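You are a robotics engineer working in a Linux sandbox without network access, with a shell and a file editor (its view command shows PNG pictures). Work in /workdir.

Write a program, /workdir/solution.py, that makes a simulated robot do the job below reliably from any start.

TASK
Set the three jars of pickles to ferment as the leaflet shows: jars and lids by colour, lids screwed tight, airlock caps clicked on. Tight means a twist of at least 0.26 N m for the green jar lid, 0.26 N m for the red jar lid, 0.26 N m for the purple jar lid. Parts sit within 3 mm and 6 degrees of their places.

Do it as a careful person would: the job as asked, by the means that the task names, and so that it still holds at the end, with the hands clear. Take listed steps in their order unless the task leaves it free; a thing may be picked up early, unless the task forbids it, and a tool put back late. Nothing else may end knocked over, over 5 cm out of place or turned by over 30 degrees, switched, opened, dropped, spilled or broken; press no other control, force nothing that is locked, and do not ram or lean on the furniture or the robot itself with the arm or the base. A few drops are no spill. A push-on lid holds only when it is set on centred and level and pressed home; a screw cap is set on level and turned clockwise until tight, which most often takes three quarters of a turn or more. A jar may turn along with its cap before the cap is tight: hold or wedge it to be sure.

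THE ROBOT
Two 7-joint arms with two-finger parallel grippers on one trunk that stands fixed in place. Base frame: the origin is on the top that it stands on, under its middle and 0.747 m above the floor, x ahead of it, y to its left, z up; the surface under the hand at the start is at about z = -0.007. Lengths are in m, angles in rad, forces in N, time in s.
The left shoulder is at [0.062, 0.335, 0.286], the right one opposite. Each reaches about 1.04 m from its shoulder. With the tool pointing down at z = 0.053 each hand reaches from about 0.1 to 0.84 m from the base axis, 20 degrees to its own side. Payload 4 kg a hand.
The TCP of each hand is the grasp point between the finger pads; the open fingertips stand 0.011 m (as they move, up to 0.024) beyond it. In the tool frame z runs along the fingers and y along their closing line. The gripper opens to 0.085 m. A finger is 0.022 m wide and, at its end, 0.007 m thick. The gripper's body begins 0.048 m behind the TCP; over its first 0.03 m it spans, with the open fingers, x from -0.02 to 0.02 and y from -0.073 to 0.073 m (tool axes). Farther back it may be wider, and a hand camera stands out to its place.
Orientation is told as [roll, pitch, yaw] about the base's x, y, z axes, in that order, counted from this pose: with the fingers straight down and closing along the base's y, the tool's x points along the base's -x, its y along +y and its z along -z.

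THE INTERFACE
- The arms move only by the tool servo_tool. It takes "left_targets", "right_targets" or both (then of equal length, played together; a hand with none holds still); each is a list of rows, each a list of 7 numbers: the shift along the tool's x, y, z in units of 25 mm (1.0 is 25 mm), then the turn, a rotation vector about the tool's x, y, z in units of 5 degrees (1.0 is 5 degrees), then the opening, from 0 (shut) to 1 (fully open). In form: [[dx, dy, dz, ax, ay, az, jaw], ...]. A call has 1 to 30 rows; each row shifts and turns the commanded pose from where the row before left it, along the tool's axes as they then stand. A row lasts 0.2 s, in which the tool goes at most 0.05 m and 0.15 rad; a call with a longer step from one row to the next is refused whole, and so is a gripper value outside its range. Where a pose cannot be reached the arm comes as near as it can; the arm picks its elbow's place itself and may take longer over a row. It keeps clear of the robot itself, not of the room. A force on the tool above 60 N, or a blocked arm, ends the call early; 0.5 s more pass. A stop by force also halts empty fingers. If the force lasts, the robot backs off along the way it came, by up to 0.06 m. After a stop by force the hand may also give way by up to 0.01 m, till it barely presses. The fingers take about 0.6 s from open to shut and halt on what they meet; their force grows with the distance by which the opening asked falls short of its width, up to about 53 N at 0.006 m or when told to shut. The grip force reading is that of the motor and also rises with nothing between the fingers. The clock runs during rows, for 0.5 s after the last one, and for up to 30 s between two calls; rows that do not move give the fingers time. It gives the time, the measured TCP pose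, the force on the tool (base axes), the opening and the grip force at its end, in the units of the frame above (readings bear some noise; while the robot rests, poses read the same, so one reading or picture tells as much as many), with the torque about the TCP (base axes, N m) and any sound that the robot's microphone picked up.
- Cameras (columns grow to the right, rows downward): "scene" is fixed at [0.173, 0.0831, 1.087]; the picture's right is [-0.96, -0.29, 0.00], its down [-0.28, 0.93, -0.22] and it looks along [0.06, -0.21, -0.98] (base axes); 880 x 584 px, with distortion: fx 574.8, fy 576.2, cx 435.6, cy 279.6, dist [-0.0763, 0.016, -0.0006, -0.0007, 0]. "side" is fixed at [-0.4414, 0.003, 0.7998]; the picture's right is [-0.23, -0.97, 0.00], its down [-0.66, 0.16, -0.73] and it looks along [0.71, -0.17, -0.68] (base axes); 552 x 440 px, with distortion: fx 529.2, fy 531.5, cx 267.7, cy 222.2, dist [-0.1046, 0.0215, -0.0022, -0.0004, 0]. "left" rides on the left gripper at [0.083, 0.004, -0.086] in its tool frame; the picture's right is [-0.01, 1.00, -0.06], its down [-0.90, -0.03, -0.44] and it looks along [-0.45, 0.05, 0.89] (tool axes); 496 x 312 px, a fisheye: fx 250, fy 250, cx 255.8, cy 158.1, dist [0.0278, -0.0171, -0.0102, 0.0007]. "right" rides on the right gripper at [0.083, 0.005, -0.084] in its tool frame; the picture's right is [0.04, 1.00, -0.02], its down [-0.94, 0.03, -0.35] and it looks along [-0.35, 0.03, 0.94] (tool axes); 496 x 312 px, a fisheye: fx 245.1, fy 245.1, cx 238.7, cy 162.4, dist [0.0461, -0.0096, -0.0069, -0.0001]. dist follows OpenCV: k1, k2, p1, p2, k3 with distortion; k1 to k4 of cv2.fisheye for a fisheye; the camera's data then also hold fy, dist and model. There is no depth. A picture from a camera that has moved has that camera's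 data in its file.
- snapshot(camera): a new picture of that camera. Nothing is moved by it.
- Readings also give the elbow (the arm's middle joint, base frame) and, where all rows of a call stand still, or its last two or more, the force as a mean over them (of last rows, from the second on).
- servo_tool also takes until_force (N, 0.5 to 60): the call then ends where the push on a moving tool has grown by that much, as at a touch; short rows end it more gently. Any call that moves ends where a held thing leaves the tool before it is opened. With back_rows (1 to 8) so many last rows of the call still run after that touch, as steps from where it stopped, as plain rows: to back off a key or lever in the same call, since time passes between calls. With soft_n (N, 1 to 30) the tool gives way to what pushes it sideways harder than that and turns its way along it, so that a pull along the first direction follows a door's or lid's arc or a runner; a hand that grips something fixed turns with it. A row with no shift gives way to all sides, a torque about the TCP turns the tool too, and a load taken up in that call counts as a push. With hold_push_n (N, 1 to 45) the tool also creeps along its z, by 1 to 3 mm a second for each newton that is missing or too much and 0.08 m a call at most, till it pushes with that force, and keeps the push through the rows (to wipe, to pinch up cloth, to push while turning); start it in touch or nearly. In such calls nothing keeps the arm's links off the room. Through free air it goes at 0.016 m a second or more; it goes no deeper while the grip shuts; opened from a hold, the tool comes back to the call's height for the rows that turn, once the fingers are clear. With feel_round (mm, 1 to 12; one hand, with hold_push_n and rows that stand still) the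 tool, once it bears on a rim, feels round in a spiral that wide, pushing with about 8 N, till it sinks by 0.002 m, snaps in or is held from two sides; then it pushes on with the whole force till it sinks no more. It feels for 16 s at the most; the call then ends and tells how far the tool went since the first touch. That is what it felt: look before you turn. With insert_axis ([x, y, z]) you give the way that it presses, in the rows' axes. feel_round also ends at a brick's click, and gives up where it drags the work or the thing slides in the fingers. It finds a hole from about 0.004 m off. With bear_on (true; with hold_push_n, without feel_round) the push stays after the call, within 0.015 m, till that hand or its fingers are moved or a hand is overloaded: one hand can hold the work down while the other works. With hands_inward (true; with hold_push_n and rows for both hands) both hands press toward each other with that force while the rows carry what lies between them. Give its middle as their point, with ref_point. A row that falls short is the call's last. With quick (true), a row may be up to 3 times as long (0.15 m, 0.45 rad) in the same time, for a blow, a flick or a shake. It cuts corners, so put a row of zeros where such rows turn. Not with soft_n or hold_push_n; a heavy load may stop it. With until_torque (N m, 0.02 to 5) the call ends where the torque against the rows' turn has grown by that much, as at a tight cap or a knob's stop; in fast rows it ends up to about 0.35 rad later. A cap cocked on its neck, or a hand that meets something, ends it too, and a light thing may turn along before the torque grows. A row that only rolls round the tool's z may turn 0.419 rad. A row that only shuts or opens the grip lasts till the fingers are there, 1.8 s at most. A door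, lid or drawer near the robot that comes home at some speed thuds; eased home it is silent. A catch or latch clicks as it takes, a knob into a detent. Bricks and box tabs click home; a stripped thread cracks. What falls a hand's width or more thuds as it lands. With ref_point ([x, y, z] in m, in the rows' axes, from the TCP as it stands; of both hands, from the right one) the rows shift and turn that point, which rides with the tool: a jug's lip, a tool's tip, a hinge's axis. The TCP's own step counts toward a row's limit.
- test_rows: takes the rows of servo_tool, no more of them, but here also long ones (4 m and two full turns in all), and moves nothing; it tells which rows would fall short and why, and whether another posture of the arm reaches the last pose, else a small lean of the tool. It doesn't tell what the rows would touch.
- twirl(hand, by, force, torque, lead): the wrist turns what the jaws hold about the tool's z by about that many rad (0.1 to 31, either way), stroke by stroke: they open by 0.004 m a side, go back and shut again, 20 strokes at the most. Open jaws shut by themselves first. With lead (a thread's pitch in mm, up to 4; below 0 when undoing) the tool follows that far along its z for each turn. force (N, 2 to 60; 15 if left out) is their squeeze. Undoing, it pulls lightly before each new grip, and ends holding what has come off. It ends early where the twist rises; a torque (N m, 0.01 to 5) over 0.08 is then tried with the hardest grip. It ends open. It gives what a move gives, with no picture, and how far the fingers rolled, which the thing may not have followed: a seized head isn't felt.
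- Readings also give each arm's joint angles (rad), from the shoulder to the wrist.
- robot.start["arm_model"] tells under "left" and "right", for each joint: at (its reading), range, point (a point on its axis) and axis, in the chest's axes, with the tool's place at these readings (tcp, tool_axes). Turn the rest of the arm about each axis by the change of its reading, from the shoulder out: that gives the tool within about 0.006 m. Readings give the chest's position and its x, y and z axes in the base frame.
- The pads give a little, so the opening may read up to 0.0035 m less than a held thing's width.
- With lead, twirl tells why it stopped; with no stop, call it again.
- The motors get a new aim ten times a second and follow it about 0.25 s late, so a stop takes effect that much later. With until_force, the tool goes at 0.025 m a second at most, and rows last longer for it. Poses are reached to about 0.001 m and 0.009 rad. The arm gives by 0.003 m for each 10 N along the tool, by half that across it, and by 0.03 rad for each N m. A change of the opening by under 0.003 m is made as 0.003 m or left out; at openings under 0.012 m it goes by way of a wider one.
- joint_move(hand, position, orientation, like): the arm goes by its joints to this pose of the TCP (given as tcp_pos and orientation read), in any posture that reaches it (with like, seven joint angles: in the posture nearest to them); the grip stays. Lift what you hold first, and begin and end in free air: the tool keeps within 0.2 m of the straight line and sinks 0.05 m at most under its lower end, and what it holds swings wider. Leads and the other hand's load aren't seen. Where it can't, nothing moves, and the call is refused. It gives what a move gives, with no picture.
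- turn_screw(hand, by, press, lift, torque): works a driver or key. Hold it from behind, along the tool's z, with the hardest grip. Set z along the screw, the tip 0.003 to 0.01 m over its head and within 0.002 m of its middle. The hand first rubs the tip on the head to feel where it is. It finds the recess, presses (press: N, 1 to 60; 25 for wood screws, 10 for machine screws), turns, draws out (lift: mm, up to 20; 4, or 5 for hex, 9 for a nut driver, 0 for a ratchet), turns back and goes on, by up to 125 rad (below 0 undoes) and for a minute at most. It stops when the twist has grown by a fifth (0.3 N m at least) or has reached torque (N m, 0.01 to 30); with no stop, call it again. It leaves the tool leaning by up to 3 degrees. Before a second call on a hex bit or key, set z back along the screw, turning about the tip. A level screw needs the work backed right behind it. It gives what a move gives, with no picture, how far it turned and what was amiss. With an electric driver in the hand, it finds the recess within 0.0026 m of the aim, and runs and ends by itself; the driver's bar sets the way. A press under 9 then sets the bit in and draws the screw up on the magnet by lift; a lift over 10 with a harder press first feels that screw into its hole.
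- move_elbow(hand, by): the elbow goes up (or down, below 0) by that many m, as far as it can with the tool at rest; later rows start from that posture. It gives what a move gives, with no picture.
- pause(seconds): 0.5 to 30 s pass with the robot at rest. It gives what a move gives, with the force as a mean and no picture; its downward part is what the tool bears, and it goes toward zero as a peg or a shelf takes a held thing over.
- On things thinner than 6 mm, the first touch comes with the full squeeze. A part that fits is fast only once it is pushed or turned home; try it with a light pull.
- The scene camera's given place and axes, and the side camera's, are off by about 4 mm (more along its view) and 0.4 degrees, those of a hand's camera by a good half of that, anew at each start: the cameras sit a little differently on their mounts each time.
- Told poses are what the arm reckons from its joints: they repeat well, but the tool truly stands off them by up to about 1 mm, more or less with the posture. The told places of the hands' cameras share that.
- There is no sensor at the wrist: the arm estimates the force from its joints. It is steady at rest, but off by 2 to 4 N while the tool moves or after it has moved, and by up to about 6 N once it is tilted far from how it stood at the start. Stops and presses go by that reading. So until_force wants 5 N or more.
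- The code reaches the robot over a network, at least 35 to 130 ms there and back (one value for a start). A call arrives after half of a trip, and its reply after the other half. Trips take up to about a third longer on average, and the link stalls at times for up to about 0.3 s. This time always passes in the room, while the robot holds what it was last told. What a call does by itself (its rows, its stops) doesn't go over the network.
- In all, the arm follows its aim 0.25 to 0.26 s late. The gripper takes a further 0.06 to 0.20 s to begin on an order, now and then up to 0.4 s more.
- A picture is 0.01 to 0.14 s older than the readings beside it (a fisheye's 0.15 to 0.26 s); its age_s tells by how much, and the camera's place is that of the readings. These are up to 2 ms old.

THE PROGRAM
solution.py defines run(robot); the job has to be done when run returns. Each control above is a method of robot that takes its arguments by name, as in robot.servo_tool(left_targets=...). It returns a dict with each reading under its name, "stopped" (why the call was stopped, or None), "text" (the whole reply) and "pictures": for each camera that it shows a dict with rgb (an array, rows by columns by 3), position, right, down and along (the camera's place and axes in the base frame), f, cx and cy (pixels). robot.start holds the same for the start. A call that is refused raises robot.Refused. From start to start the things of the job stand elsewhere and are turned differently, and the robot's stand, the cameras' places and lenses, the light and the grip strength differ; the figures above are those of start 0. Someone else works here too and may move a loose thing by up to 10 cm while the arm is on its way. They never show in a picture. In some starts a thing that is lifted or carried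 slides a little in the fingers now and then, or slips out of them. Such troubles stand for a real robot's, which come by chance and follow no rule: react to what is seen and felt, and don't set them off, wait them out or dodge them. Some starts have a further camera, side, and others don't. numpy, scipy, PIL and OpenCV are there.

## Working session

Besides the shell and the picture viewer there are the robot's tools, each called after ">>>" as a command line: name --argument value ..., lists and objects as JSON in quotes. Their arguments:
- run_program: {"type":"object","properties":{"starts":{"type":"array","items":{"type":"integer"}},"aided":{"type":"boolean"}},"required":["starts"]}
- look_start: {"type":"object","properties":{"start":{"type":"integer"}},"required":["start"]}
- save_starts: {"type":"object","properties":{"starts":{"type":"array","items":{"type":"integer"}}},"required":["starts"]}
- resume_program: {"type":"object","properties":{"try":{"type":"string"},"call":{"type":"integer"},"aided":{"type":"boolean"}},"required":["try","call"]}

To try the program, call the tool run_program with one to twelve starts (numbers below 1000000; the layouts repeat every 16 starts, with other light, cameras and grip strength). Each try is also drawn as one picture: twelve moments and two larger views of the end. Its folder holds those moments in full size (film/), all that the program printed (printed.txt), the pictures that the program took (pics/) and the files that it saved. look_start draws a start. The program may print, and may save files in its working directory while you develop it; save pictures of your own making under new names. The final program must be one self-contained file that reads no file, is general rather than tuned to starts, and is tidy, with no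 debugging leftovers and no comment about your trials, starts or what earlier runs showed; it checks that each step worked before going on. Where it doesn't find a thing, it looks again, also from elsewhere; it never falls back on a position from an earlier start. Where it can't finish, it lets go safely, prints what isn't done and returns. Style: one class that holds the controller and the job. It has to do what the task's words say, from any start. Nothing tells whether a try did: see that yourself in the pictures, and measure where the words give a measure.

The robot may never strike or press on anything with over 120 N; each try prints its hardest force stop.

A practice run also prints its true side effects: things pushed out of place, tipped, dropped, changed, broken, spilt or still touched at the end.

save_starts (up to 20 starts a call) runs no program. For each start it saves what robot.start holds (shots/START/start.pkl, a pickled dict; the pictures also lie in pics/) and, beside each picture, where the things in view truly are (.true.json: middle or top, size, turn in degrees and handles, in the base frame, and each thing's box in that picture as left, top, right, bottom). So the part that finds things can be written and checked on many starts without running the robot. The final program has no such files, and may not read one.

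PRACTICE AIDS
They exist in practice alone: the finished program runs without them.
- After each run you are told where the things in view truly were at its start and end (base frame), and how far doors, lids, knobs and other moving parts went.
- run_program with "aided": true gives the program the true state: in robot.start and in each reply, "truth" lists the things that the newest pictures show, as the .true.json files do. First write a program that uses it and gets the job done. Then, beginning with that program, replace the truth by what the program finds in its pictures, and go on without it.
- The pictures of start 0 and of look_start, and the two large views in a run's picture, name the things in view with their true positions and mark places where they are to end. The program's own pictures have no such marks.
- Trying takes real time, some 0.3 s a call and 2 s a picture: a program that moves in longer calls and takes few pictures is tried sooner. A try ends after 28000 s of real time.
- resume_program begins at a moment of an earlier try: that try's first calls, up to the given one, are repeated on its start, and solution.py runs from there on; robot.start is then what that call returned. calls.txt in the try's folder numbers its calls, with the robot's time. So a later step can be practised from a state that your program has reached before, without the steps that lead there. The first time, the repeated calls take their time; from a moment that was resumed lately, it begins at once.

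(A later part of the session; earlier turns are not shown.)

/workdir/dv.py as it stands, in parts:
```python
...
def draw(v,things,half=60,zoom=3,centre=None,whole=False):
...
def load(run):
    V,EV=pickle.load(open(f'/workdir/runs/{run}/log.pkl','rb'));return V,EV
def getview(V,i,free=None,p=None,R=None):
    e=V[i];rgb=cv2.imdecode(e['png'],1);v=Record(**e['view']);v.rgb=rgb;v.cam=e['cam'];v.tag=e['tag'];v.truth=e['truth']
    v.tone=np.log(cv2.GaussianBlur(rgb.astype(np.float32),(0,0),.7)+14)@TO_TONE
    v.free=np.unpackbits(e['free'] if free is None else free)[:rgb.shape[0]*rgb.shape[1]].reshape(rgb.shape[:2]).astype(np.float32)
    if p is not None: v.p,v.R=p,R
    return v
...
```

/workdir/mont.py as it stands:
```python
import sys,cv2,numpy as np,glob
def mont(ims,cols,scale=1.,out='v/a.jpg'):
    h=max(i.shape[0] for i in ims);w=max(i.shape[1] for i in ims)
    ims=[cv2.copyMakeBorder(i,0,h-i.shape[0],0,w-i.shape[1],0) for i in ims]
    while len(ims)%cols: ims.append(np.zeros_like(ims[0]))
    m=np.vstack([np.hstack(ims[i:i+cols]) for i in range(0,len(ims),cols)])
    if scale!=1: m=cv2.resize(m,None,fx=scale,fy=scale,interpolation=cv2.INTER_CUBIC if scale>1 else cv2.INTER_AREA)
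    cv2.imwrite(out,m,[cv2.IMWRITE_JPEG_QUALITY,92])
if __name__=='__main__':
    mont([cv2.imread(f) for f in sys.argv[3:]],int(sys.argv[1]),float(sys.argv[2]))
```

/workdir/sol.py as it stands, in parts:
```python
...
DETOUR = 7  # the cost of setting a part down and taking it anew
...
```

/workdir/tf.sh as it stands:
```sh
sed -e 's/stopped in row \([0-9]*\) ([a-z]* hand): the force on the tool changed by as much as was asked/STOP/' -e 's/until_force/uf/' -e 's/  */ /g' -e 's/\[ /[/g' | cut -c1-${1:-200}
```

>>> run_program --starts '[33,29,32,34,35,39,41,43,44,45,46,47]' --aided true

```text
start 33: the program ran to its end; ended at 1104 s after 653 calls; force stops 0; side effects: none; picture: runs/012_start33/film.png
truly, at the start (base frame, m): 
truly, at the end (base frame, m): cucumber pickle jar middle [0.278, 0.017, 0.057], turned -133.0 degrees; pickle press middle [0.416, -0.112, 0.092], turned 138.0 degrees; airlock middle [0.278, 0.017, 0.135], turned -45.0 degrees; pepper pickle jar middle [0.347, -0.047, 0.057], turned -134.0 degrees; pickle press middle [0.346, -0.047, 0.092], turned 135.0 degrees; airlock middle [0.417, -0.112, 0.135], turned 2.0 degrees; cabbage pickle jar middle [0.417, -0.112, 0.057], turned -134.0 degrees; pickle press middle [0.278, 0.018, 0.092], turned 137.0 degrees; airlock middle [0.347, -0.047, 0.135], turned 93.0 degrees; green jar lid middle [0.278, 0.017, 0.108], turned -165.0 degrees; airlock cap middle [0.417, -0.112, 0.159], turned 153.0 degrees; red jar lid middle [0.347, -0.047, 0.108], turned 6.0 degrees; airlock cap middle [0.278, 0.017, 0.159], turned -9.0 degrees; purple jar lid middle [0.417, -0.112, 0.108], turned -175.0 degrees; airlock cap middle [0.347, -0.047, 0.159], turned -125.0 degrees
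green jar: done
red jar: done
purple jar: done
parts [5, 5, 5] calls 653 pics 134 cpu 44

start 29: the program ran to its end; ended at 1106 s after 679 calls; force stops 0; side effects: none; picture: runs/012_start29/film.png
truly, at the start (base frame, m): cucumber pickle jar middle [0.075, 0.207, 0.049], turned -48.0 degrees; pickle press middle [0.116, -0.141, 0.01], turned 131.0 degrees; airlock middle [0.409, -0.321, 0.023], turned -125.0 degrees; pepper pickle jar middle [0.209, 0.175, 0.049], turned -19.0 degrees; pickle press middle [0.203, -0.374, 0.01], turned -110.0 degrees; airlock middle [0.535, -0.246, 0.023], turned 62.0 degrees; cabbage pickle jar middle [0.132, 0.087, 0.049], turned 122.0 degrees; pickle press middle [0.365, -0.215, 0.01], turned 8.0 degrees; airlock middle [0.469, -0.351, 0.023], turned 1.0 degrees; green jar lid middle [0.25, -0.075, 0.01], turned -40.0 degrees; airlock cap middle [0.492, -0.157, 0.002], turned -35.0 degrees; red jar lid middle [0.289, 0.108, 0.01], turned -101.0 degrees; airlock cap middle [0.56, -0.208, 0.002], turned -38.0 degrees; purple jar lid middle [0.243, -0.257, 0.01], turned 9.0 degrees; airlock cap middle [0.64, -0.368, 0.002], turned -22.0 degrees; pickle batch leaflet middle [0.61, 0.002, 0.12], turned -58.0 degrees
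truly, at the end (base frame, m): cucumber pickle jar middle [0.266, 0.013, 0.056], turned -134.0 degrees; pickle press middle [0.339, -0.051, 0.092], turned 136.0 degrees; airlock middle [0.265, 0.013, 0.136], turned -125.0 degrees; pepper pickle jar middle [0.338, -0.05, 0.056], turned 46.0 degrees; pickle press middle [0.411, -0.114, 0.092], turned 136.0 degrees; airlock middle [0.411, -0.114, 0.136], turned 151.0 degrees; cabbage pickle jar middle [0.411, -0.113, 0.056], turned 46.0 degrees; pickle press middle [0.266, 0.012, 0.092], turned -45.0 degrees; airlock middle [0.338, -0.051, 0.136], turned 62.0 degrees; green jar lid middle [0.266, 0.013, 0.108], turned -4.0 degrees; airlock cap middle [0.411, -0.114, 0.16], turned -35.0 degrees; red jar lid middle [0.338, -0.05, 0.108], turned 131.0 degrees; airlock cap middle [0.338, -0.051, 0.16], turned 37.0 degrees; purple jar lid middle [0.411, -0.113, 0.108], turned -14.0 degrees; airlock cap middle [0.265, 0.013, 0.16], turned 67.0 degrees
green jar: done
red jar: done
purple jar: done
parts [5, 5, 5] calls 679 pics 139 cpu 54

start 32: the program ran to its end; ended at 1079 s after 658 calls; force stops 0; side effects: none; picture: runs/012_start32/film.png
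truly, at the start (base frame, m): cucumber pickle jar middle [0.113, -0.121, 0.049], turned 129.0 degrees; pickle press middle [0.412, -0.052, 0.007], turned -110.0 degrees; airlock middle [0.5, -0.365, 0.028], turned -67.0 degrees; pepper pickle jar middle [0.072, 0.146, 0.049], turned 14.0 degrees; pickle press middle [0.266, -0.176, 0.007], turned -33.0 degrees; airlock middle [0.547, -0.408, 0.028], turned 99.0 degrees; cabbage pickle jar middle [0.253, 0.053, 0.049], turned -90.0 degrees; pickle press middle [0.436, -0.303, 0.007], turned -44.0 degrees; airlock middle [0.511, -0.508, 0.021], turned 173.0 degrees; green jar lid middle [0.252, -0.29, 0.008], turned 140.0 degrees; airlock cap middle [0.539, -0.219, -0.001], turned -54.0 degrees; red jar lid middle [0.333, -0.362, 0.008], turned -57.0 degrees; airlock cap middle [0.6, -0.295, -0.001], turned 142.0 degrees; purple jar lid middle [0.411, -0.451, 0.008], turned 48.0 degrees; airlock cap middle [0.665, -0.325, -0.001], turned -158.0 degrees; pickle batch leaflet middle [0.703, -0.158, 0.122], turned -51.0 degrees
truly, at the end (base frame, m): cucumber pickle jar middle [0.306, -0.055, 0.057], turned 126.0 degrees; pickle press middle [0.369, -0.134, 0.095], turned 127.0 degrees; airlock middle [0.37, -0.134, 0.141], turned -64.0 degrees; pepper pickle jar middle [0.369, -0.134, 0.057], turned -53.0 degrees; pickle press middle [0.306, -0.055, 0.095], turned -53.0 degrees; airlock middle [0.432, -0.215, 0.141], turned 99.0 degrees; cabbage pickle jar middle [0.432, -0.215, 0.057], turned -54.0 degrees; pickle press middle [0.432, -0.216, 0.095], turned -54.0 degrees; green jar lid middle [0.306, -0.055, 0.112], turned 95.0 degrees; airlock cap middle [0.37, -0.134, 0.167], turned -24.0 degrees; red jar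 lid middle [0.369, -0.134, 0.112], turned -101.0 degrees; airlock cap middle [0.306, -0.055, 0.167], turned -129.0 degrees; purple jar lid middle [0.432, -0.215, 0.112], turned 108.0 degrees; airlock cap middle [0.432, -0.215, 0.167], turned -100.0 degrees
green jar: done
red jar: done
purple jar: done
parts [5, 5, 5] calls 658 pics 134 cpu 46

start 34: the program ran to its end; ended at 1052 s after 649 calls; force stops 0; side effects: none; picture: runs/012_start34/film.png
truly, at the start (base frame, m): cucumber pickle jar middle [0.156, 0.134, 0.05], turned -41.0 degrees; pickle press middle [0.5, 0.078, 0.009], turned -173.0 degrees; airlock middle [0.512, -0.324, 0.03], turned 18.0 degrees; pepper pickle jar middle [0.09, 0.066, 0.05], turned 128.0 degrees; pickle press middle [0.259, -0.212, 0.009], turned 75.0 degrees; airlock middle [0.559, -0.365, 0.03], turned -176.0 degrees; cabbage pickle jar middle [0.298, 0.143, 0.05], turned -173.0 degrees; pickle press middle [0.148, -0.06, 0.009], turned -115.0 degrees; airlock middle [0.512, -0.576, 0.024], turned 103.0 degrees; green jar lid middle [0.225, -0.142, 0.01], turned 137.0 degrees; airlock cap middle [0.541, -0.276, 0.001], turned 91.0 degrees; red jar lid middle [0.368, -0.393, 0.01], turned -31.0 degrees; airlock cap middle [0.62, -0.316, 0.001], turned -76.0 degrees; purple jar lid middle [0.358, -0.26, 0.01], turned 58.0 degrees; airlock cap middle [0.715, -0.429, 0.001], turned 30.0 degrees; airlock stand middle [0.559, -0.365, 0.005], turned -41.0 degrees
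truly, at the end (base frame, m): cucumber pickle jar middle [0.333, -0.042, 0.058], turned -49.0 degrees; pickle press middle [0.333, -0.041, 0.096], turned 132.0 degrees; airlock middle [0.467, -0.194, 0.142], turned 19.0 degrees; pepper pickle jar middle [0.4, -0.119, 0.058], turned 38.0 degrees; pickle press middle [0.4, -0.118, 0.096], turned -52.0 degrees; airlock middle [0.401, -0.118, 0.142], turned -176.0 degrees; cabbage pickle jar middle [0.467, -0.194, 0.058], turned 128.0 degrees; pickle press middle [0.467, -0.195, 0.096], turned -52.0 degrees; airlock middle [0.333, -0.042, 0.142], turned 167.0 degrees; green jar lid middle [0.333, -0.042, 0.113], turned 42.0 degrees; airlock cap middle [0.467, -0.194, 0.167], turned 151.0 degrees; red jar lid middle [0.4, -0.119, 0.113], turned -68.0 degrees; airlock cap middle [0.401, -0.118, 0.167], turned -30.0 degrees; purple jar lid middle [0.467, -0.194, 0.113], turned 35.0 degrees; airlock cap middle [0.333, -0.042, 0.167], turned 122.0 degrees
green jar: done
red jar: done
purple jar: done
parts [5, 5, 5] calls 649 pics 134 cpu 43

start 35: the program ran to its end; ended at 1428 s after 846 calls; force stops 0; side effects: none; picture: runs/012_start35/film.png
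truly, at the start (base frame, m): cucumber pickle jar middle [0.253, 0.221, 0.046], turned -8.0 degrees; pickle press middle [0.512, -0.434, 0.007], turned -177.0 degrees; airlock middle [0.527, -0.286, 0.026], turned 85.0 degrees; pepper pickle jar middle [0.13, 0.118, 0.046], turned 139.0 degrees; pickle press middle [0.178, -0.151, 0.007], turned 57.0 degrees; airlock middle [0.56, -0.336, 0.026], turned 82.0 degrees; cabbage pickle jar middle [0.235, -0.1, 0.046], turned -91.0 degrees; pickle press middle [0.314, 0.02, 0.007], turned -4.0 degrees; airlock middle [0.779, -0.306, 0.02], turned 30.0 degrees; green jar lid middle [0.326, -0.197, 0.007], turned 56.0 degrees; airlock cap middle [0.602, -0.162, -0.001], turned -17.0 degrees; red jar lid middle [0.334, -0.382, 0.007], turned -32.0 degrees; airlock cap middle [0.635, -0.27, -0.001], turned -22.0 degrees; purple jar lid middle [0.391, -0.435, 0.007], turned 84.0 degrees; airlock cap middle [0.744, -0.22, -0.001], turned -120.0 degrees; pickle batch leaflet middle [0.645, 0.025, 0.126], turned -45.0 degrees
truly, at the end (base frame, m): cucumber pickle jar middle [0.343, -0.053, 0.053], turned 48.0 degrees; pickle press middle [0.415, -0.118, 0.089], turned 135.0 degrees; airlock middle [0.415, -0.118, 0.132], turned 145.0 degrees; pepper pickle jar middle [0.415, -0.117, 0.053], turned 45.0 degrees; pickle press middle [0.342, -0.053, 0.089], turned -41.0 degrees; airlock middle [0.343, -0.053, 0.132], turned 160.0 degrees; cabbage pickle jar middle [0.487, -0.181, 0.053], turned -43.0 degrees; pickle press middle [0.487, -0.182, 0.089], turned -43.0 degrees; airlock middle [0.487, -0.181, 0.132], turned 151.0 degrees; green jar lid middle [0.343, -0.053, 0.105], turned 34.0 degrees; airlock cap middle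 [0.415, -0.118, 0.157], turned 28.0 degrees; red jar lid middle [0.415, -0.117, 0.105], turned -118.0 degrees; airlock cap middle [0.343, -0.053, 0.157], turned 95.0 degrees; purple jar lid middle [0.487, -0.181, 0.105], turned 0.0 degrees; airlock cap middle [0.487, -0.181, 0.157], turned -120.0 degrees
purple jar, jar: it is not where it was
green jar, cap: it does not go in
green jar: done
red jar: done
purple jar: done
parts [5, 5, 5] calls 846 pics 179 cpu 82

start 39: the program ran to its end; ended at 1067 s after 650 calls; force stops 0; side effects: none; picture: runs/012_start39/film.png
truly, at the start (base frame, m): cucumber pickle jar middle [0.191, -0.064, 0.05], turned -118.0 degrees; pickle press middle [0.166, 0.064, 0.009], turned 42.0 degrees; airlock middle [0.483, -0.31, 0.023], turned -104.0 degrees; pepper pickle jar middle [0.27, 0.357, 0.05], turned -41.0 degrees; pickle press middle [0.418, -0.246, 0.009], turned 52.0 degrees; airlock middle [0.565, -0.38, 0.023], turned -112.0 degrees; cabbage pickle jar middle [0.339, 0.189, 0.05], turned 128.0 degrees; pickle press middle [0.547, -0.096, 0.009], turned -45.0 degrees; airlock middle [0.641, -0.257, 0.023], turned 137.0 degrees; green jar lid middle [0.364, -0.326, 0.009], turned 24.0 degrees; airlock cap middle [0.625, -0.108, 0.001], turned -139.0 degrees; red jar lid middle [0.195, -0.151, 0.009], turned 90.0 degrees; airlock cap middle [0.57, -0.166, 0.001], turned 172.0 degrees; purple jar lid middle [0.45, -0.401, 0.009], turned -95.0 degrees; airlock cap middle [0.698, -0.284, 0.001], turned -70.0 degrees; airlock stand middle [0.599, -0.299, 0.005], turned -47.0 degrees
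truly, at the end (base frame, m): cucumber pickle jar middle [0.297, 0.003, 0.058], turned -128.0 degrees; pickle press middle [0.377, -0.058, 0.096], turned -40.0 degrees; airlock middle [0.297, 0.002, 0.142], turned 2.0 degrees; pepper pickle jar middle [0.377, -0.058, 0.058], turned -40.0 degrees; pickle press middle [0.298, 0.003, 0.096], turned 142.0 degrees; airlock middle [0.377, -0.058, 0.142], turned -37.0 degrees; cabbage pickle jar middle [0.457, -0.122, 0.058], turned 138.0 degrees; pickle press middle [0.457, -0.122, 0.096], turned -42.0 degrees; airlock middle [0.457, -0.122, 0.142], turned -148.0 degrees; green jar lid middle [0.297, 0.003, 0.113], turned -73.0 degrees; airlock cap middle [0.457, -0.122, 0.167], turned -94.0 degrees; red jar lid middle [0.377, -0.058, 0.113], turned -23.0 degrees; airlock cap middle [0.377, -0.058, 0.167], turned -173.0 degrees; purple jar lid middle [0.457, -0.122, 0.113], turned -105.0 degrees; airlock cap middle [0.297, 0.002, 0.167], turned 19.0 degrees
green jar: done
red jar: done
purple jar: done
parts [5, 5, 5] calls 650 pics 134 cpu 47

start 41: the program ran to its end; ended at 1972 s after 1154 calls; force stops 0; side effects: none; picture: runs/012_start41/film.png
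truly, at the start (base frame, m): cucumber pickle jar middle [0.101, 0.034, 0.051], turned -151.0 degrees; pickle press middle [0.218, 0.022, 0.012], turned -152.0 degrees; airlock middle [0.711, 0.019, 0.031], turned -66.0 degrees; pepper pickle jar middle [0.206, 0.205, 0.051], turned 121.0 degrees; pickle press middle [0.196, -0.141, 0.012], turned -179.0 degrees; airlock middle [0.819, 0.061, 0.025], turned 36.0 degrees; cabbage pickle jar middle [0.35, -0.066, 0.051], turned -45.0 degrees; pickle press middle [0.655, 0.145, 0.012], turned -7.0 degrees; airlock middle [0.743, 0.097, 0.025], turned 72.0 degrees; green jar lid middle [0.536, -0.075, 0.012], turned 170.0 degrees; airlock cap middle [0.554, 0.154, 0.004], turned -58.0 degrees; red jar lid middle [0.637, -0.191, 0.012], turned 123.0 degrees; airlock cap middle [0.759, 0.182, 0.004], turned 51.0 degrees; purple jar lid middle [0.608, -0.067, 0.012], turned -30.0 degrees; airlock cap middle [0.839, 0.201, 0.004], turned 168.0 degrees; pickle batch leaflet middle [0.592, 0.348, 0.134], turned 4.0 degrees
truly, at the end (base frame, m): cucumber pickle jar middle [0.362, 0.07, 0.059], turned -179.0 degrees; pickle press middle [0.362, 0.071, 0.095], turned -179.0 degrees; airlock middle [0.362, 0.071, 0.139], turned -35.0 degrees; pepper pickle jar middle [0.459, 0.076, 0.059], turned -179.0 degrees; pickle press middle [0.46, 0.076, 0.095], turned 179.0 degrees; airlock middle [0.555, 0.081, 0.139], turned -17.0 degrees; cabbage pickle jar middle [0.555, 0.081, 0.059], turned -177.0 degrees; pickle press middle [0.556, 0.082, 0.095], turned 5.0 degrees; airlock middle [0.459, 0.076, 0.139], turned -19.0 degrees; green jar lid middle [0.362, 0.07, 0.111], turned 41.0 degrees; airlock cap middle [0.195,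 -0.06, 0.004], turned 63.0 degrees; red jar lid middle [0.459, 0.076, 0.111], turned 10.0 degrees; airlock cap middle [0.362, 0.071, 0.163], turned -8.0 degrees; purple jar lid middle [0.555, 0.081, 0.111], turned -51.0 degrees; airlock cap middle [0.459, 0.076, 0.163], turned 153.0 degrees
purple jar, cap: it does not sit in its place
purple jar, cap: it does not go in
purple jar, cap: it does not go in
purple jar, cap: it does not go in
purple jar, cap: it does not go in
green jar: done
red jar: done
purple jar: not done: cap
parts [5, 5, 4] calls 1154 pics 242 cpu 120

start 43: the program ran to its end; ended at 2152 s after 1228 calls; force stops 0; side effects: none; picture: runs/012_start43/film.png
truly, at the start (base frame, m): cucumber pickle jar middle [0.073, 0.174, 0.048], turned -28.0 degrees; pickle press middle [0.202, -0.121, 0.009], turned 70.0 degrees; airlock middle [0.469, -0.241, 0.023], turned -158.0 degrees; pepper pickle jar middle [0.378, 0.056, 0.048], turned -65.0 degrees; pickle press middle [0.455, -0.008, 0.009], turned -156.0 degrees; airlock middle [0.597, -0.332, 0.029], turned 99.0 degrees; cabbage pickle jar middle [0.32, 0.199, 0.048], turned 31.0 degrees; pickle press middle [0.43, -0.414, 0.009], turned 55.0 degrees; airlock middle [0.647, -0.316, 0.023], turned 111.0 degrees; green jar lid middle [0.418, -0.281, 0.01], turned -47.0 degrees; airlock cap middle [0.479, -0.342, 0.002], turned -37.0 degrees; red jar lid middle [0.261, -0.353, 0.01], turned -24.0 degrees; airlock cap middle [0.601, -0.209, 0.002], turned -70.0 degrees; purple jar lid middle [0.281, -0.157, 0.01], turned -50.0 degrees; airlock cap middle [0.761, -0.358, 0.002], turned -123.0 degrees; airlock stand middle [0.597, -0.332, 0.006], turned -63.0 degrees
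truly, at the end (base frame, m): cucumber pickle jar middle [0.316, -0.015, 0.056], turned 44.0 degrees; pickle press middle [0.384, -0.081, 0.091], turned 134.0 degrees; airlock middle [0.453, -0.149, 0.135], turned -97.0 degrees; pepper pickle jar middle [0.384, -0.081, 0.056], turned -135.0 degrees; pickle press middle [0.454, -0.148, 0.091], turned 136.0 degrees; airlock middle [0.385, -0.081, 0.135], turned 129.0 degrees; cabbage pickle jar middle [0.453, -0.148, 0.056], turned -44.0 degrees; pickle press middle [0.316, -0.015, 0.091], turned 133.0 degrees; airlock middle [0.316, -0.015, 0.135], turned -159.0 degrees; green jar lid middle [0.316, -0.015, 0.107], turned -1.0 degrees; airlock cap middle [0.316, -0.015, 0.159], turned 38.0 degrees; red jar lid middle [0.384, -0.081, 0.107], turned -22.0 degrees; airlock cap middle [0.385, -0.081, 0.159], turned -26.0 degrees; purple jar lid middle [0.453, -0.148, 0.107], turned -81.0 degrees; airlock cap middle [0.437, -0.509, 0.002], turned -20.0 degrees
green jar, airlock: the arm was stopped on its way
purple jar, cap: the arm was stopped on its way
purple jar, cap: it does not go in
purple jar, cap: it does not go in
purple jar, cap: it does not go in
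purple jar, cap: it does not go in
green jar: done
red jar: done
purple jar: not done: cap
parts [5, 5, 4] calls 1228 pics 264 cpu 134

start 44: the program ran to its end; ended at 1128 s after 676 calls; force stops 0; side effects: none; picture: runs/012_start44/film.png
truly, at the start (base frame, m): cucumber pickle jar middle [0.177, -0.085, 0.045], turned -57.0 degrees; pickle press middle [0.203, -0.336, 0.006], turned 23.0 degrees; airlock middle [0.496, -0.358, 0.025], turned 69.0 degrees; pepper pickle jar middle [0.123, 0.168, 0.045], turned -137.0 degrees; pickle press middle [0.351, -0.46, 0.006], turned -170.0 degrees; airlock middle [0.545, -0.392, 0.025], turned -103.0 degrees; cabbage pickle jar middle [0.434, 0.036, 0.045], turned -9.0 degrees; pickle press middle [0.45, -0.426, 0.006], turned -3.0 degrees; airlock middle [0.559, -0.572, 0.019], turned 147.0 degrees; green jar lid middle [0.247, -0.2, 0.006], turned -14.0 degrees; airlock cap middle [0.621, -0.261, -0.002], turned 63.0 degrees; red jar lid middle [0.319, -0.243, 0.006], turned 17.0 degrees; airlock cap middle [0.574, -0.313, -0.002], turned 118.0 degrees; purple jar lid middle [0.327, -0.343, 0.006], turned -44.0 degrees; airlock cap middle [0.768, -0.402, -0.002], turned -149.0 degrees; airlock stand middle [0.545, -0.392, 0.002], turned -35.0 degrees
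truly, at the end (base frame, m): cucumber pickle jar middle [0.294, -0.09, 0.053], turned -45.0 degrees; pickle press middle [0.433, -0.224, 0.089], turned 134.0 degrees; airlock middle [0.363, -0.157, 0.133], turned 55.0 degrees; pepper pickle jar middle [0.363, -0.157, 0.053], turned 134.0 degrees; pickle press middle [0.294, -0.091, 0.089], turned -44.0 degrees; airlock middle [0.432, -0.224, 0.133], turned -103.0 degrees; cabbage pickle jar middle [0.433, -0.224, 0.053], turned -45.0 degrees; pickle press middle [0.363, -0.156, 0.089], turned -46.0 degrees; airlock middle [0.294, -0.091, 0.133], turned -180.0 degrees; green jar lid middle [0.294, -0.09, 0.105], turned 115.0 degrees; airlock cap middle [0.363, -0.157, 0.157], turned 124.0 degrees; red jar lid middle [0.363, -0.157, 0.105], turned 143.0 degrees; airlock cap middle [0.294, -0.091, 0.157], turned 163.0 degrees; purple jar lid middle [0.433, -0.224, 0.105], turned 143.0 degrees; airlock cap middle [0.432, -0.224, 0.157], turned -104.0 degrees
green jar: done
red jar: done
purple jar: done
parts [5, 5, 5] calls 676 pics 139 cpu 46

start 45: the program ran to its end; ended at 1093 s after 684 calls; force stops 0; side effects: none; picture: runs/012_start45/film.png
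truly, at the start (base frame, m): cucumber pickle jar middle [0.075, 0.207, 0.049], turned -48.0 degrees; pickle press middle [0.116, -0.141, 0.01], turned 131.0 degrees; airlock middle [0.409, -0.321, 0.023], turned -125.0 degrees; pepper pickle jar middle [0.209, 0.175, 0.049], turned -19.0 degrees; pickle press middle [0.203, -0.374, 0.01], turned -110.0 degrees; airlock middle [0.535, -0.246, 0.023], turned 62.0 degrees; cabbage pickle jar middle [0.132, 0.087, 0.049], turned 122.0 degrees; pickle press middle [0.365, -0.215, 0.01], turned 8.0 degrees; airlock middle [0.469, -0.351, 0.023], turned 1.0 degrees; green jar lid middle [0.25, -0.075, 0.01], turned -40.0 degrees; airlock cap middle [0.492, -0.157, 0.002], turned -35.0 degrees; red jar lid middle [0.289, 0.108, 0.01], turned -101.0 degrees; airlock cap middle [0.56, -0.208, 0.002], turned -38.0 degrees; purple jar lid middle [0.243, -0.257, 0.01], turned 9.0 degrees; airlock cap middle [0.64, -0.368, 0.002], turned -22.0 degrees; pickle batch leaflet middle [0.61, 0.002, 0.12], turned -58.0 degrees
truly, at the end (base frame, m): cucumber pickle jar middle [0.266, 0.013, 0.056], turned -133.0 degrees; pickle press middle [0.338, -0.05, 0.092], turned 138.0 degrees; airlock middle [0.265, 0.013, 0.136], turned -125.0 degrees; pepper pickle jar middle [0.338, -0.05, 0.056], turned 47.0 degrees; pickle press middle [0.41, -0.113, 0.092], turned 136.0 degrees; airlock middle [0.411, -0.114, 0.136], turned 152.0 degrees; cabbage pickle jar middle [0.411, -0.114, 0.056], turned 47.0 degrees; pickle press middle [0.266, 0.013, 0.092], turned -43.0 degrees; airlock middle [0.338, -0.05, 0.136], turned 62.0 degrees; green jar lid middle [0.266, 0.013, 0.108], turned -3.0 degrees; airlock cap middle [0.411, -0.114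, 0.16], turned -35.0 degrees; red jar lid middle [0.338, -0.05, 0.108], turned 132.0 degrees; airlock cap middle [0.338, -0.05, 0.16], turned 21.0 degrees; purple jar lid middle [0.411, -0.114, 0.108], turned -28.0 degrees; airlock cap middle [0.265, 0.013, 0.16], turned 67.0 degrees
green jar: done
red jar: done
purple jar: done
parts [5, 5, 5] calls 684 pics 139 cpu 52

start 46: the program ran to its end; ended at 1114 s after 656 calls; force stops 0; side effects: none; picture: runs/012_start46/film.png
truly, at the start (base frame, m): cucumber pickle jar middle [0.128, -0.009, 0.049], turned 9.0 degrees; pickle press middle [0.313, -0.145, 0.008], turned 173.0 degrees; airlock middle [0.683, 0.051, 0.028], turned -93.0 degrees; pepper pickle jar middle [0.219, 0.157, 0.049], turned 153.0 degrees; pickle press middle [0.1, -0.118, 0.008], turned 3.0 degrees; airlock middle [0.764, -0.014, 0.022], turned -50.0 degrees; cabbage pickle jar middle [0.054, 0.101, 0.049], turned -86.0 degrees; pickle press middle [0.199, -0.004, 0.008], turned -178.0 degrees; airlock middle [0.608, 0.043, 0.022], turned 47.0 degrees; green jar lid middle [0.544, -0.071, 0.009], turned 16.0 degrees; airlock cap middle [0.527, 0.155, 0.0], turned 36.0 degrees; red jar lid middle [0.626, -0.159, 0.009], turned -108.0 degrees; airlock cap middle [0.649, 0.198, 0.0], turned 37.0 degrees; purple jar lid middle [0.346, -0.057, 0.009], turned 56.0 degrees; airlock cap middle [0.762, 0.117, 0.0], turned 56.0 degrees; pickle batch leaflet middle [0.535, 0.336, 0.128], turned 0.0 degrees
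truly, at the end (base frame, m): cucumber pickle jar middle [0.279, 0.058, 0.057], turned 1.0 degrees; pickle press middle [0.279, 0.058, 0.095], turned -180.0 degrees; airlock middle [0.38, 0.057, 0.14], turned 132.0 degrees; pepper pickle jar middle [0.38, 0.057, 0.057], turned -179.0 degrees; pickle press middle [0.38, 0.057, 0.095], turned 1.0 degrees; airlock middle [0.48, 0.058, 0.14], turned 10.0 degrees; cabbage pickle jar middle [0.48, 0.058, 0.057], turned -179.0 degrees; pickle press middle [0.481, 0.058, 0.095], turned -180.0 degrees; airlock middle [0.279, 0.058, 0.14], turned 78.0 degrees; green jar lid middle [0.279, 0.058, 0.112], turned -84.0 degrees; airlock cap middle [0.279, 0.058, 0.165], turned 55.0 degrees; red jar lid middle [0.38, 0.057, 0.112], turned -103.0 degrees; airlock cap middle [0.38, 0.057, 0.165], turned -23.0 degrees; purple jar lid middle [0.48, 0.058, 0.112], turned 75.0 degrees; airlock cap middle [0.48, 0.058, 0.165], turned 70.0 degrees
green jar: done
red jar: done
purple jar: done
parts [5, 5, 5] calls 656 pics 134 cpu 57

start 47: the program ran to its end; ended at 1121 s after 653 calls; force stops 0; side effects: none; picture: runs/012_start47/film.png
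truly, at the start (base frame, m): cucumber pickle jar middle [0.26, 0.17, 0.04], turned 7.0 degrees; pickle press middle [0.231, -0.022, 0.003], turned -127.0 degrees; airlock middle [0.69, 0.04, 0.022], turned -171.0 degrees; pepper pickle jar middle [0.193, 0.071, 0.04], turned -131.0 degrees; pickle press middle [0.487, -0.081, 0.003], turned -26.0 degrees; airlock middle [0.747, 0.044, 0.022], turned -149.0 degrees; cabbage pickle jar middle [0.081, 0.068, 0.04], turned -87.0 degrees; pickle press middle [0.325, -0.029, 0.003], turned 58.0 degrees; airlock middle [0.797, -0.019, 0.016], turned 148.0 degrees; green jar lid middle [0.654, -0.067, 0.004], turned 4.0 degrees; airlock cap middle [0.686, 0.194, -0.004], turned -167.0 degrees; red jar lid middle [0.744, -0.114, 0.004], turned 11.0 degrees; airlock cap middle [0.706, 0.148, -0.004], turned -117.0 degrees; purple jar lid middle [0.64, 0.155, 0.004], turned -83.0 degrees; airlock cap middle [0.828, 0.176, -0.004], turned 4.0 degrees; pickle batch leaflet middle [0.647, 0.339, 0.13], turned 5.0 degrees
truly, at the end (base frame, m): cucumber pickle jar middle [0.369, 0.081, 0.048], turned 3.0 degrees; pickle press middle [0.461, 0.089, 0.083], turned -179.0 degrees; airlock middle [0.369, 0.082, 0.124], turned -170.0 degrees; pepper pickle jar middle [0.461, 0.089, 0.048], turned -88.0 degrees; pickle press middle [0.368, 0.082, 0.083], turned 2.0 degrees; airlock middle [0.46, 0.089, 0.124], turned 75.0 degrees; cabbage pickle jar middle [0.551, 0.098, 0.048], turned -175.0 degrees; pickle press middle [0.551, 0.098, 0.083], turned 4.0 degrees; airlock middle [0.551, 0.098, 0.124], turned 69.0 degrees; green jar lid middle [0.369, 0.081, 0.098], turned -64.0 degrees; airlock cap middle [0.46, 0.089, 0.148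], turned 133.0 degrees; red jar lid middle [0.461, 0.089, 0.098], turned 46.0 degrees; airlock cap middle [0.369, 0.082, 0.148], turned 168.0 degrees; purple jar lid middle [0.551, 0.098, 0.098], turned 151.0 degrees; airlock cap middle [0.551, 0.098, 0.148], turned 3.0 degrees
green jar: done
red jar: done
purple jar: done
parts [5, 5, 5] calls 653 pics 134 cpu 47
```

```bash
cd /workdir && cat > sum.sh <<'E'
for d in runs/$1; do echo "== $d"; grep -h 'PICK\|short.*insert\|feel_round\|!!\|SLID' $d/trace.txt | grep -v ': done\|no route (0.018' | sed -e 's/PICK \([a-z]*\) .*\(left\|right\).*\(direct\|DETOUR\)/\n\1 \2 \3:/' -e 's/ *short \(.*\) insert/\1/' -e 's/.*feel_round.*touch: \(\[[^]]*\]\).*/FEEL\1/' -e 's/ *\(SLID [^]]*\][^]]*\]\).*/\1/' -e 's/  */ /g' -e 's/0\.00\([0-9]\)\([0-9]\)/\1.\2/g' | tr '\n' ' ' | sed -e 's/  \([a-z]* \(left\|right\)\)/\n\1/g' | grep 'FEEL\|SLID\|!!' | cut -c1-330; done
E
sh sum.sh '012*'
```

```text
== runs/012_start29
lid left direct: 7.0 FEEL[-0.4, 0.8, -7.4] -0.4
== runs/012_start32
press left direct: SLID [0.1 0.2 3.5] [ 0. 0. -0.] 0.1
== runs/012_start33
airlock right direct: 10.7 FEEL[-0.5, -0.2, -9.9] 0.6
== runs/012_start34
cap right direct: 6.5 FEEL[-1.6, 0.6, -4.8] 1.8
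cap right direct: 7.5 FEEL[-0.1, -0.6, -4.9] 2.7 2.7 18 
== runs/012_start35
jar right direct: !! purple jar, jar: it is not where it was
airlock right direct: 11.1 FEEL[-1.1, -1.1, -0.0101] 0.8
cap right direct: SLID [ 0.1 0.2 -2.1] [0. 0. 0.] 4.4 FEEL[1.4, 1.6, 0.3] 5.3 5.1 18 9.2 FEEL[-1.5, -0.3, -4.7] 4.5 4.4 18 4.8 FEEL[0.6, 2.7, 0.3] 4.9 5.3 18 !! green jar, cap: it does not go in SLID [-0.1 0.2 1.8] [-0. 0. -0.]
cap right direct: 7.1 FEEL[-1.2, 1.3, 0.0] 2.8 2.8 18
== runs/012_start39
cap right direct: 6.6 FEEL[-1.1, -2.5, 0.2] 0.8
== runs/012_start41
cap left direct: SLID [-6.6 0.1 9.5] [ 0. -1.2 -0. ] 0.2 !! purple jar, cap: it does not sit in its place
cap right direct: 7.9 FEEL[5.7, 1.5, -0.1] 7.9 8.0 FEEL[0.0, -0.8, 0.0] 8.1 7.9 FEEL[0.3, 0.001, -0.1] 7.9 !! purple jar, cap: it does not go in
cap left direct: 8.3 FEEL[0.4, -0.7, 0.1] 8.3 8.2 FEEL[-2.2, 1.2, 0.1] 8.2 7.8 FEEL[2.5, 0.9, 1.3] 8.8 !! purple jar, cap: it does not go in
cap right direct: 8.0 FEEL[-3.1, -3.7, -0.2] 8.0 7.7 FEEL[0.003, 4.2, 0.7] 7.8 7.8 FEEL[-0.003, -3.5, -0.3] 7.6 !! purple jar, cap: it does not go in
cap left direct: 8.3 FEEL[6.5, 5.6, -0.1] 8.4 8.3 FEEL[-0.001, -0.001, 1.2] 9.1 8.2 FEEL[-5.6, -1.7, 0.6] 8.2 !! purple jar, cap: it does not go in !! purple jar: not done: cap 
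== runs/012_start43
airlock left direct: !! green jar, airlock: the arm was stopped on its way
cap right direct: !! purple jar, cap: the arm was stopped on its way
cap right direct: 8.1 FEEL[0.002, -2.3, 0.0] 8.2 8.3 FEEL[1.4, -2.6, 0.0] 8.2 8.3 FEEL[-1.7, -1.6, 0.0] 8.4 !! purple jar, cap: it does not go in
cap right direct: 8.1 FEEL[-0.002, -1.7, 0.0] 8.0 8.1 FEEL[2.1, -2.8, 0.0] 8.2 7.9 FEEL[2.3, -2.9, 0.0] 7.9 !! purple jar, cap: it does not go in
cap right direct: 7.7 FEEL[1.3, -2.1, 0.1] 7.8 7.7 FEEL[0.002, -2.4, 0.0] 7.8 7.9 FEEL[1.7, -0.002, 0.0] 7.9 !! purple jar, cap: it does not go in
cap right direct: 8.2 FEEL[-2.1, -1.4, 0.0] 8.2 8.2 FEEL[1.9, -0.002, 0.0] 8.1 8.0 FEEL[2.4, -1.8, 0.0] 8.1 !! purple jar, cap: it does not go in SLID [-3.5 -0.2 6.7] [-0. 4.1 0. ] !! purple jar: not done: cap 
== runs/012_start44
cap right direct: 6.7 FEEL[-0.6, -0.002, 0.1] 1.5
== runs/012_start45
== runs/012_start46
== runs/012_start47
cap left direct: 5.8 FEEL[-2.7, 0.7, -4.6] 0.1 
```

```bash
cd /workdir && awk '/PICK cap/{c++} c==3' runs/012_start41/trace.txt | sh tf.sh 170 | grep -v 'joint\|found\|measure_held\|servo.*w[0-9.]*$' | head -32
```

```text
PICK cap None [553.8 153.2 -1.5] left [300. -10.] cost3.7 direct
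 measure 131 [127, 128] cap [554.4 151.5 3.8] tilt[0. 0.] yaw3.2 sc0.949 su0.94 se1.00 | err[0.4 -2.5 -0.2] tilt0 yaw-58.0 moved [0.5 -1.7 0. ]
 measure 132 [127, 128] cap [554.4 151.5 3.8] tilt[0. 0.] yaw3.2 sc0.949 su0.94 se1.00 | err[0.4 -2.5 -0.2] tilt0 yaw-58.0 moved [0.5 -1.7 0. ]
 measure 133 [127, 128] cap [554.4 151.5 3.8] tilt[0. 0.] yaw3.2 sc0.949 su0.94 se1.00 | err[0.4 -2.5 -0.2] tilt0 yaw-58.0 moved [0.5 -1.7 0. ]
 627 t1018.2 servo l [552.3 154. 24.3] F [0.8 0.9 -1.3] w41.6 uf=7
 LOAD cap [554. 151.3 3.8] tilt[-0. -0.1] yaw3.0 sc0.949 su0.94 se1.00 | err[1. -1.7 -0.2] tilt0 yaw-57.0
 LOAD cap [548. 161.6 78.5] tilt[-0. -0.1] yaw3.0 sc0.949 su0.94 se1.00 | err[1. -1.4 -0.5] tilt0 yaw-57.0
 LOAD cap [593.2 23.2 222.3] tilt[-0. -0.1] yaw3.1 sc0.949 su0.94 se1.00 | err[1.2 -1.8 0.3] tilt0 yaw-57.0
 measure 137 [131] airlock [555.9 82.2 137.9] tilt[0. 0.] yaw3.3 sc0.949 su0.94 se1.00 | err[-0.1 0.2 -1.1] tilt0 yaw-24.0 moved [0.4 -0.4 0. ]
 SLID [-6.6 0.1 9.5] [0. -1.2 -0. ] cap [560.5 75.2 173.8] tilt[-0.7 0.9] yaw3.1 sc0.949 su0.94 se1.00 | err[5.5 -8.8 -8.2] tilt0 yaw-57.0
 644 t1035.5 servo l [550.4 90.7 191.7] F [1.5 1.4 1. ] w32.4 uf=8 STOP
 short 0.2 insert
 645 t1036.8 servo l [549.6 90.8 191.8] F [0.4 0.7 -0.2] w46.4 heard: thud
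 measure 139 [133] cap [557.9 78.6 162.3] tilt[0. 0.] yaw3.3 sc0.949 su0.31 se1.00 | err[98.9 2.6 -0.7] tilt0 yaw153.0 moved [2. -3.6 -0. ]
 INSPECT cap None
!! purple jar, cap: it does not sit in its place
 measure 140 [134] cap [558. 78.6 162.3] tilt[0. 0.] yaw3.3 sc0.949 su0.31 se1.00 | err[99. 2.6 -0.7] tilt0 yaw153.0 moved [2.1 -3.6 -0. ]
 INSPECT cap None
```

```bash
cd /workdir && grep 'measure_held 13[4-8]' runs/012_start41/trace.txt | sh tf.sh 170; grep -B6 'arm was stopped' runs/012_start43/trace.txt | sh tf.sh 200 | grep -v measure_held; grep 'found.*\(cap\|airlock\)\|PICK \(cap\|airlock\)' runs/012_start43/trace.txt | sh tf.sh 150 | sed -n '1,26p'; grep -A12 'PICK cap' runs/012_start43/trace.txt | grep ' measure ' | awk '{print $2}' | tr '\n' ' '; grep -A12 'PICK cap' runs/012_start41/trace.txt | grep ' measure ' | awk '{print $2}' | tr '\n' ' '
```

```text
 measure_held 134 [129] cap [553.5 151.7 3.8] tilt[-0. -0.1] yaw3.0 sc0.967 su0.94 se0.61 | err[0.5 -1.3 -0.2] tilt0 yaw-57.0 moved [-0.5 0.3 -0.1]
 measure_held 135 [130] cap [547.4 162. 76.8] tilt[-0. -0.1] yaw3.0 sc0.977 su0.82 se0.63 | err[0.4 -1. -2.2] tilt0 yaw-57.0 moved [-0.1 0. -1.8]
 measure_held 136 [131] cap [592.8 23.4 221.4] tilt[-0. -0.1] yaw3.2 sc0.937 su0.81 se0.63 | err[0.8 -1.6 -0.6] tilt0 yaw-57.0 moved [0.1 -0.2 -0.8]
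 measure_held 138 [132] cap [559.9 75.5 173.8] tilt[-0.7 0.9] yaw3.2 sc0.967 su1.00 se0.67 | err[4.9 -8.5 -8.2] tilt0 yaw-57.0 moved [4.5 -6.7 -8.3]
 LOAD airlock [469.1 -240.8 22.5] tilt[0.3 -0.1] yaw-44.5 sc0.933 su0.92 se1.00 | err[0.1 0.2 -0.5] tilt0 yaw-158.0
 449 t764.8 servo l [469.4 -241.2 63.3] F [-0.8 0.3 -0.4] w26.4
 450 t766.0 servo l [468.9 -240.5 109.9] F [0.1 0.5 -1.3] w26.4
 LOAD airlock [468.9 -240.4 90.2] tilt[0.3 -0.1] yaw-44.5 sc0.933 su0.92 se1.00 | err[-0.1 0.6 -0.8] tilt0 yaw-158.0
 453 t770.2 joint l [253.1 -150.1 216.4] F [0. 1.6 -1. ] w0.0 dq0.06 heard: thud stopped (left hand): the held thing left the tool
!! green jar, airlock: the arm was stopped on its way
--
 LOAD cap [761.1 -358.5 1.4] tilt[0.2 0. ] yaw-44.1 sc0.933 su0.98 se1.00 | err[0.1 -0.5 -0.6] tilt0 yaw-124.0
 725 t1188.9 servo r [760.4 -358.4 26.1] F [0.2 1.7 -2.4] w33.6
 726 t1190.2 servo r [760.9 -358. 96.4] F [-1.6 -0.4 -1.9] w33.6
 LOAD cap [761.8 -358.7 77.4] tilt[0.1 0.1] yaw-44.2 sc0.933 su0.98 se1.00 | err[0.8 -0.7 -0.6] tilt0 yaw-124.0
 729 t1193.4 joint r [678.6 -261.8 178.2] F [-1. -0.7 0.7] w0.0 dq0.06 heard: thud stopped (right hand): the held thing left the tool
!! purple jar, cap: the arm was stopped on its way
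 found None cap [600.5 -209.7 1.7] tilt[0. 0.] yaw-44.3 sc0.933 su0.88 se1.00 | err[-0.5 -0.7 -0.3] tilt0 yaw-70.0 score0.87
 found None cap [478.3 -342.7 1.8] tilt[0. 0.] yaw-44.3 sc0.933 su0.87 se1.00 | err[-0.7 -0.7 -0.2] tilt0 yaw-37.0 score0.87
 found None cap [760.2 -358.6 1.4] tilt[0. 0.] yaw-44.3 sc0.933 su0.80 se1.00 | err[-0.8 -0.6 -0.6] tilt0 yaw-123.0 score0.78
 found None airlock [468.3 -241.9 22.5] tilt[0. 0.] yaw-44.3 sc0.933 su0.98 se0.96 | err[-0.7 -0.9 -0.5] tilt0 yaw-158.0 score0.87
 found None airlock [645.7 -316.8 22.5] tilt[0. 0.] yaw-44.3 sc0.933 su0.94 se0.87 | err[-1.3 -0.8 -0.5] tilt0 yaw111.0 score0.80
 found None airlock [595.8 -332.9 28.3] tilt[0. 0.] yaw-44.3 sc0.933 su0.88 se1.00 | err[-1.2 -0.9 -0.7] tilt0 yaw99.0 score0.75
PICK airlock None [468.3 -241.9 -3.8] left [180. 0.] cost0.5 direct
 found None cap [760.7 -358.2 1.4] tilt[0. 0.] yaw-44.2 sc0.933 su0.91 se1.00 | err[-0.3 -0.2 -0.6] tilt0 yaw-123.0 score0.91
 found None cap [600.7 -209.2 1.7] tilt[0. 0.] yaw-44.2 sc0.933 su0.87 se0.94 | err[-0.3 -0.2 -0.3] tilt0 yaw-70.0 score0.83
 found None cap [478.5 -342.3 1.7] tilt[0. 0.] yaw-44.2 sc0.933 su0.86 se0.92 | err[-0.5 -0.3 -0.3] tilt0 yaw-37.0 score0.81
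 found None airlock [646. -316.6 22.3] tilt[0. 0.] yaw-44.2 sc0.933 su0.96 se1.00 | err[-1. -0.6 -0.7] tilt0 yaw111.0 score0.90
 found None airlock [595.9 -332.7 27.9] tilt[0. 0.] yaw-44.2 sc0.933 su0.92 se0.91 | err[-1.1 -0.7 -1.1] tilt0 yaw99.0 score0.72
 found None airlock [202.5 -95.7 9.9] tilt[-37.9 43. ] yaw131.4 sc0.933 su0.79 se1.00 | err[0.5 -0.7 -0.1] tilt90 yaw-137.0 score0.59
PICK airlock None [646. -316.6 -3.9] right [75. 0.] cost0.2 direct
PICK airlock None [595.9 -332.7 1.7] right [345. 0.] cost0.3 direct
PICK airlock None [219.8 -115.4 9.9] left [0. 0.] cost7.5 DETOUR
PICK airlock None [87. -129.1 9.4] left [0. 45.] cost4.5 direct
PICK cap None [478.5 -342.3 -3.5] right [285. 0.] cost0.4 direct
PICK cap None [600.7 -209.2 -3.5] right [105. 0.] cost0.1 direct
PICK cap None [760.7 -358.2 -3.8] right [15. 0.] cost0.3 direct
 found None cap [739. -291.5 1.2] tilt[0. 0.] yaw-44.2 sc0.933 su0.97 se1.00 | err[0. -1.5 -0.8] tilt180 yaw-48.0 score0.97
PICK cap None [739. -291.5 -4. ] right [105. 0.] cost0.5 direct
 found None cap [449.7 -443.6 1.3] tilt[0. 0.] yaw-44.2 sc0.933 su0.86 se1.00 | err[-0.3 -0.6 -0.7] tilt180 yaw-167.0 score0.85
PICK cap None [449.7 -443.6 -4. ] right [300. 0.] cost0.4 direct
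 found None cap [431.8 -506.3 1.3] tilt[0. 0.] yaw-44.2 sc0.933 su0.83 se1.00 score0.83
PICK cap None [431.8 -506.3 -3.9] right [315. 0.] cost0.4 direct
126 127 128 135 136 137 144 145 146 151 152 153 168 169 170 185 186 187 202 203 204 113 114 115 122 123 124 131 132 133 142 143 144 159 160 161 176 177 178 193 194 195 
```

```bash
cd /workdir && cat > s7.py <<'E'
from dv import *
ims=[]
for run,ks in (('012_start41',(134,136,138,131,142)),('012_start43',(144,151,154))):
  V,EV=load(run)
  for k in ks:
    e=EV[k]
    for i,f in e[2]:
        v=getview(V,i,f);ims.append(draw(v,e[5],45,4) if e[0]=='measure_held' else draw(v,[],45,4,centre=e[5].p))
mont(ims,4)
E
python3 s7.py
```

```text
(no output)
```

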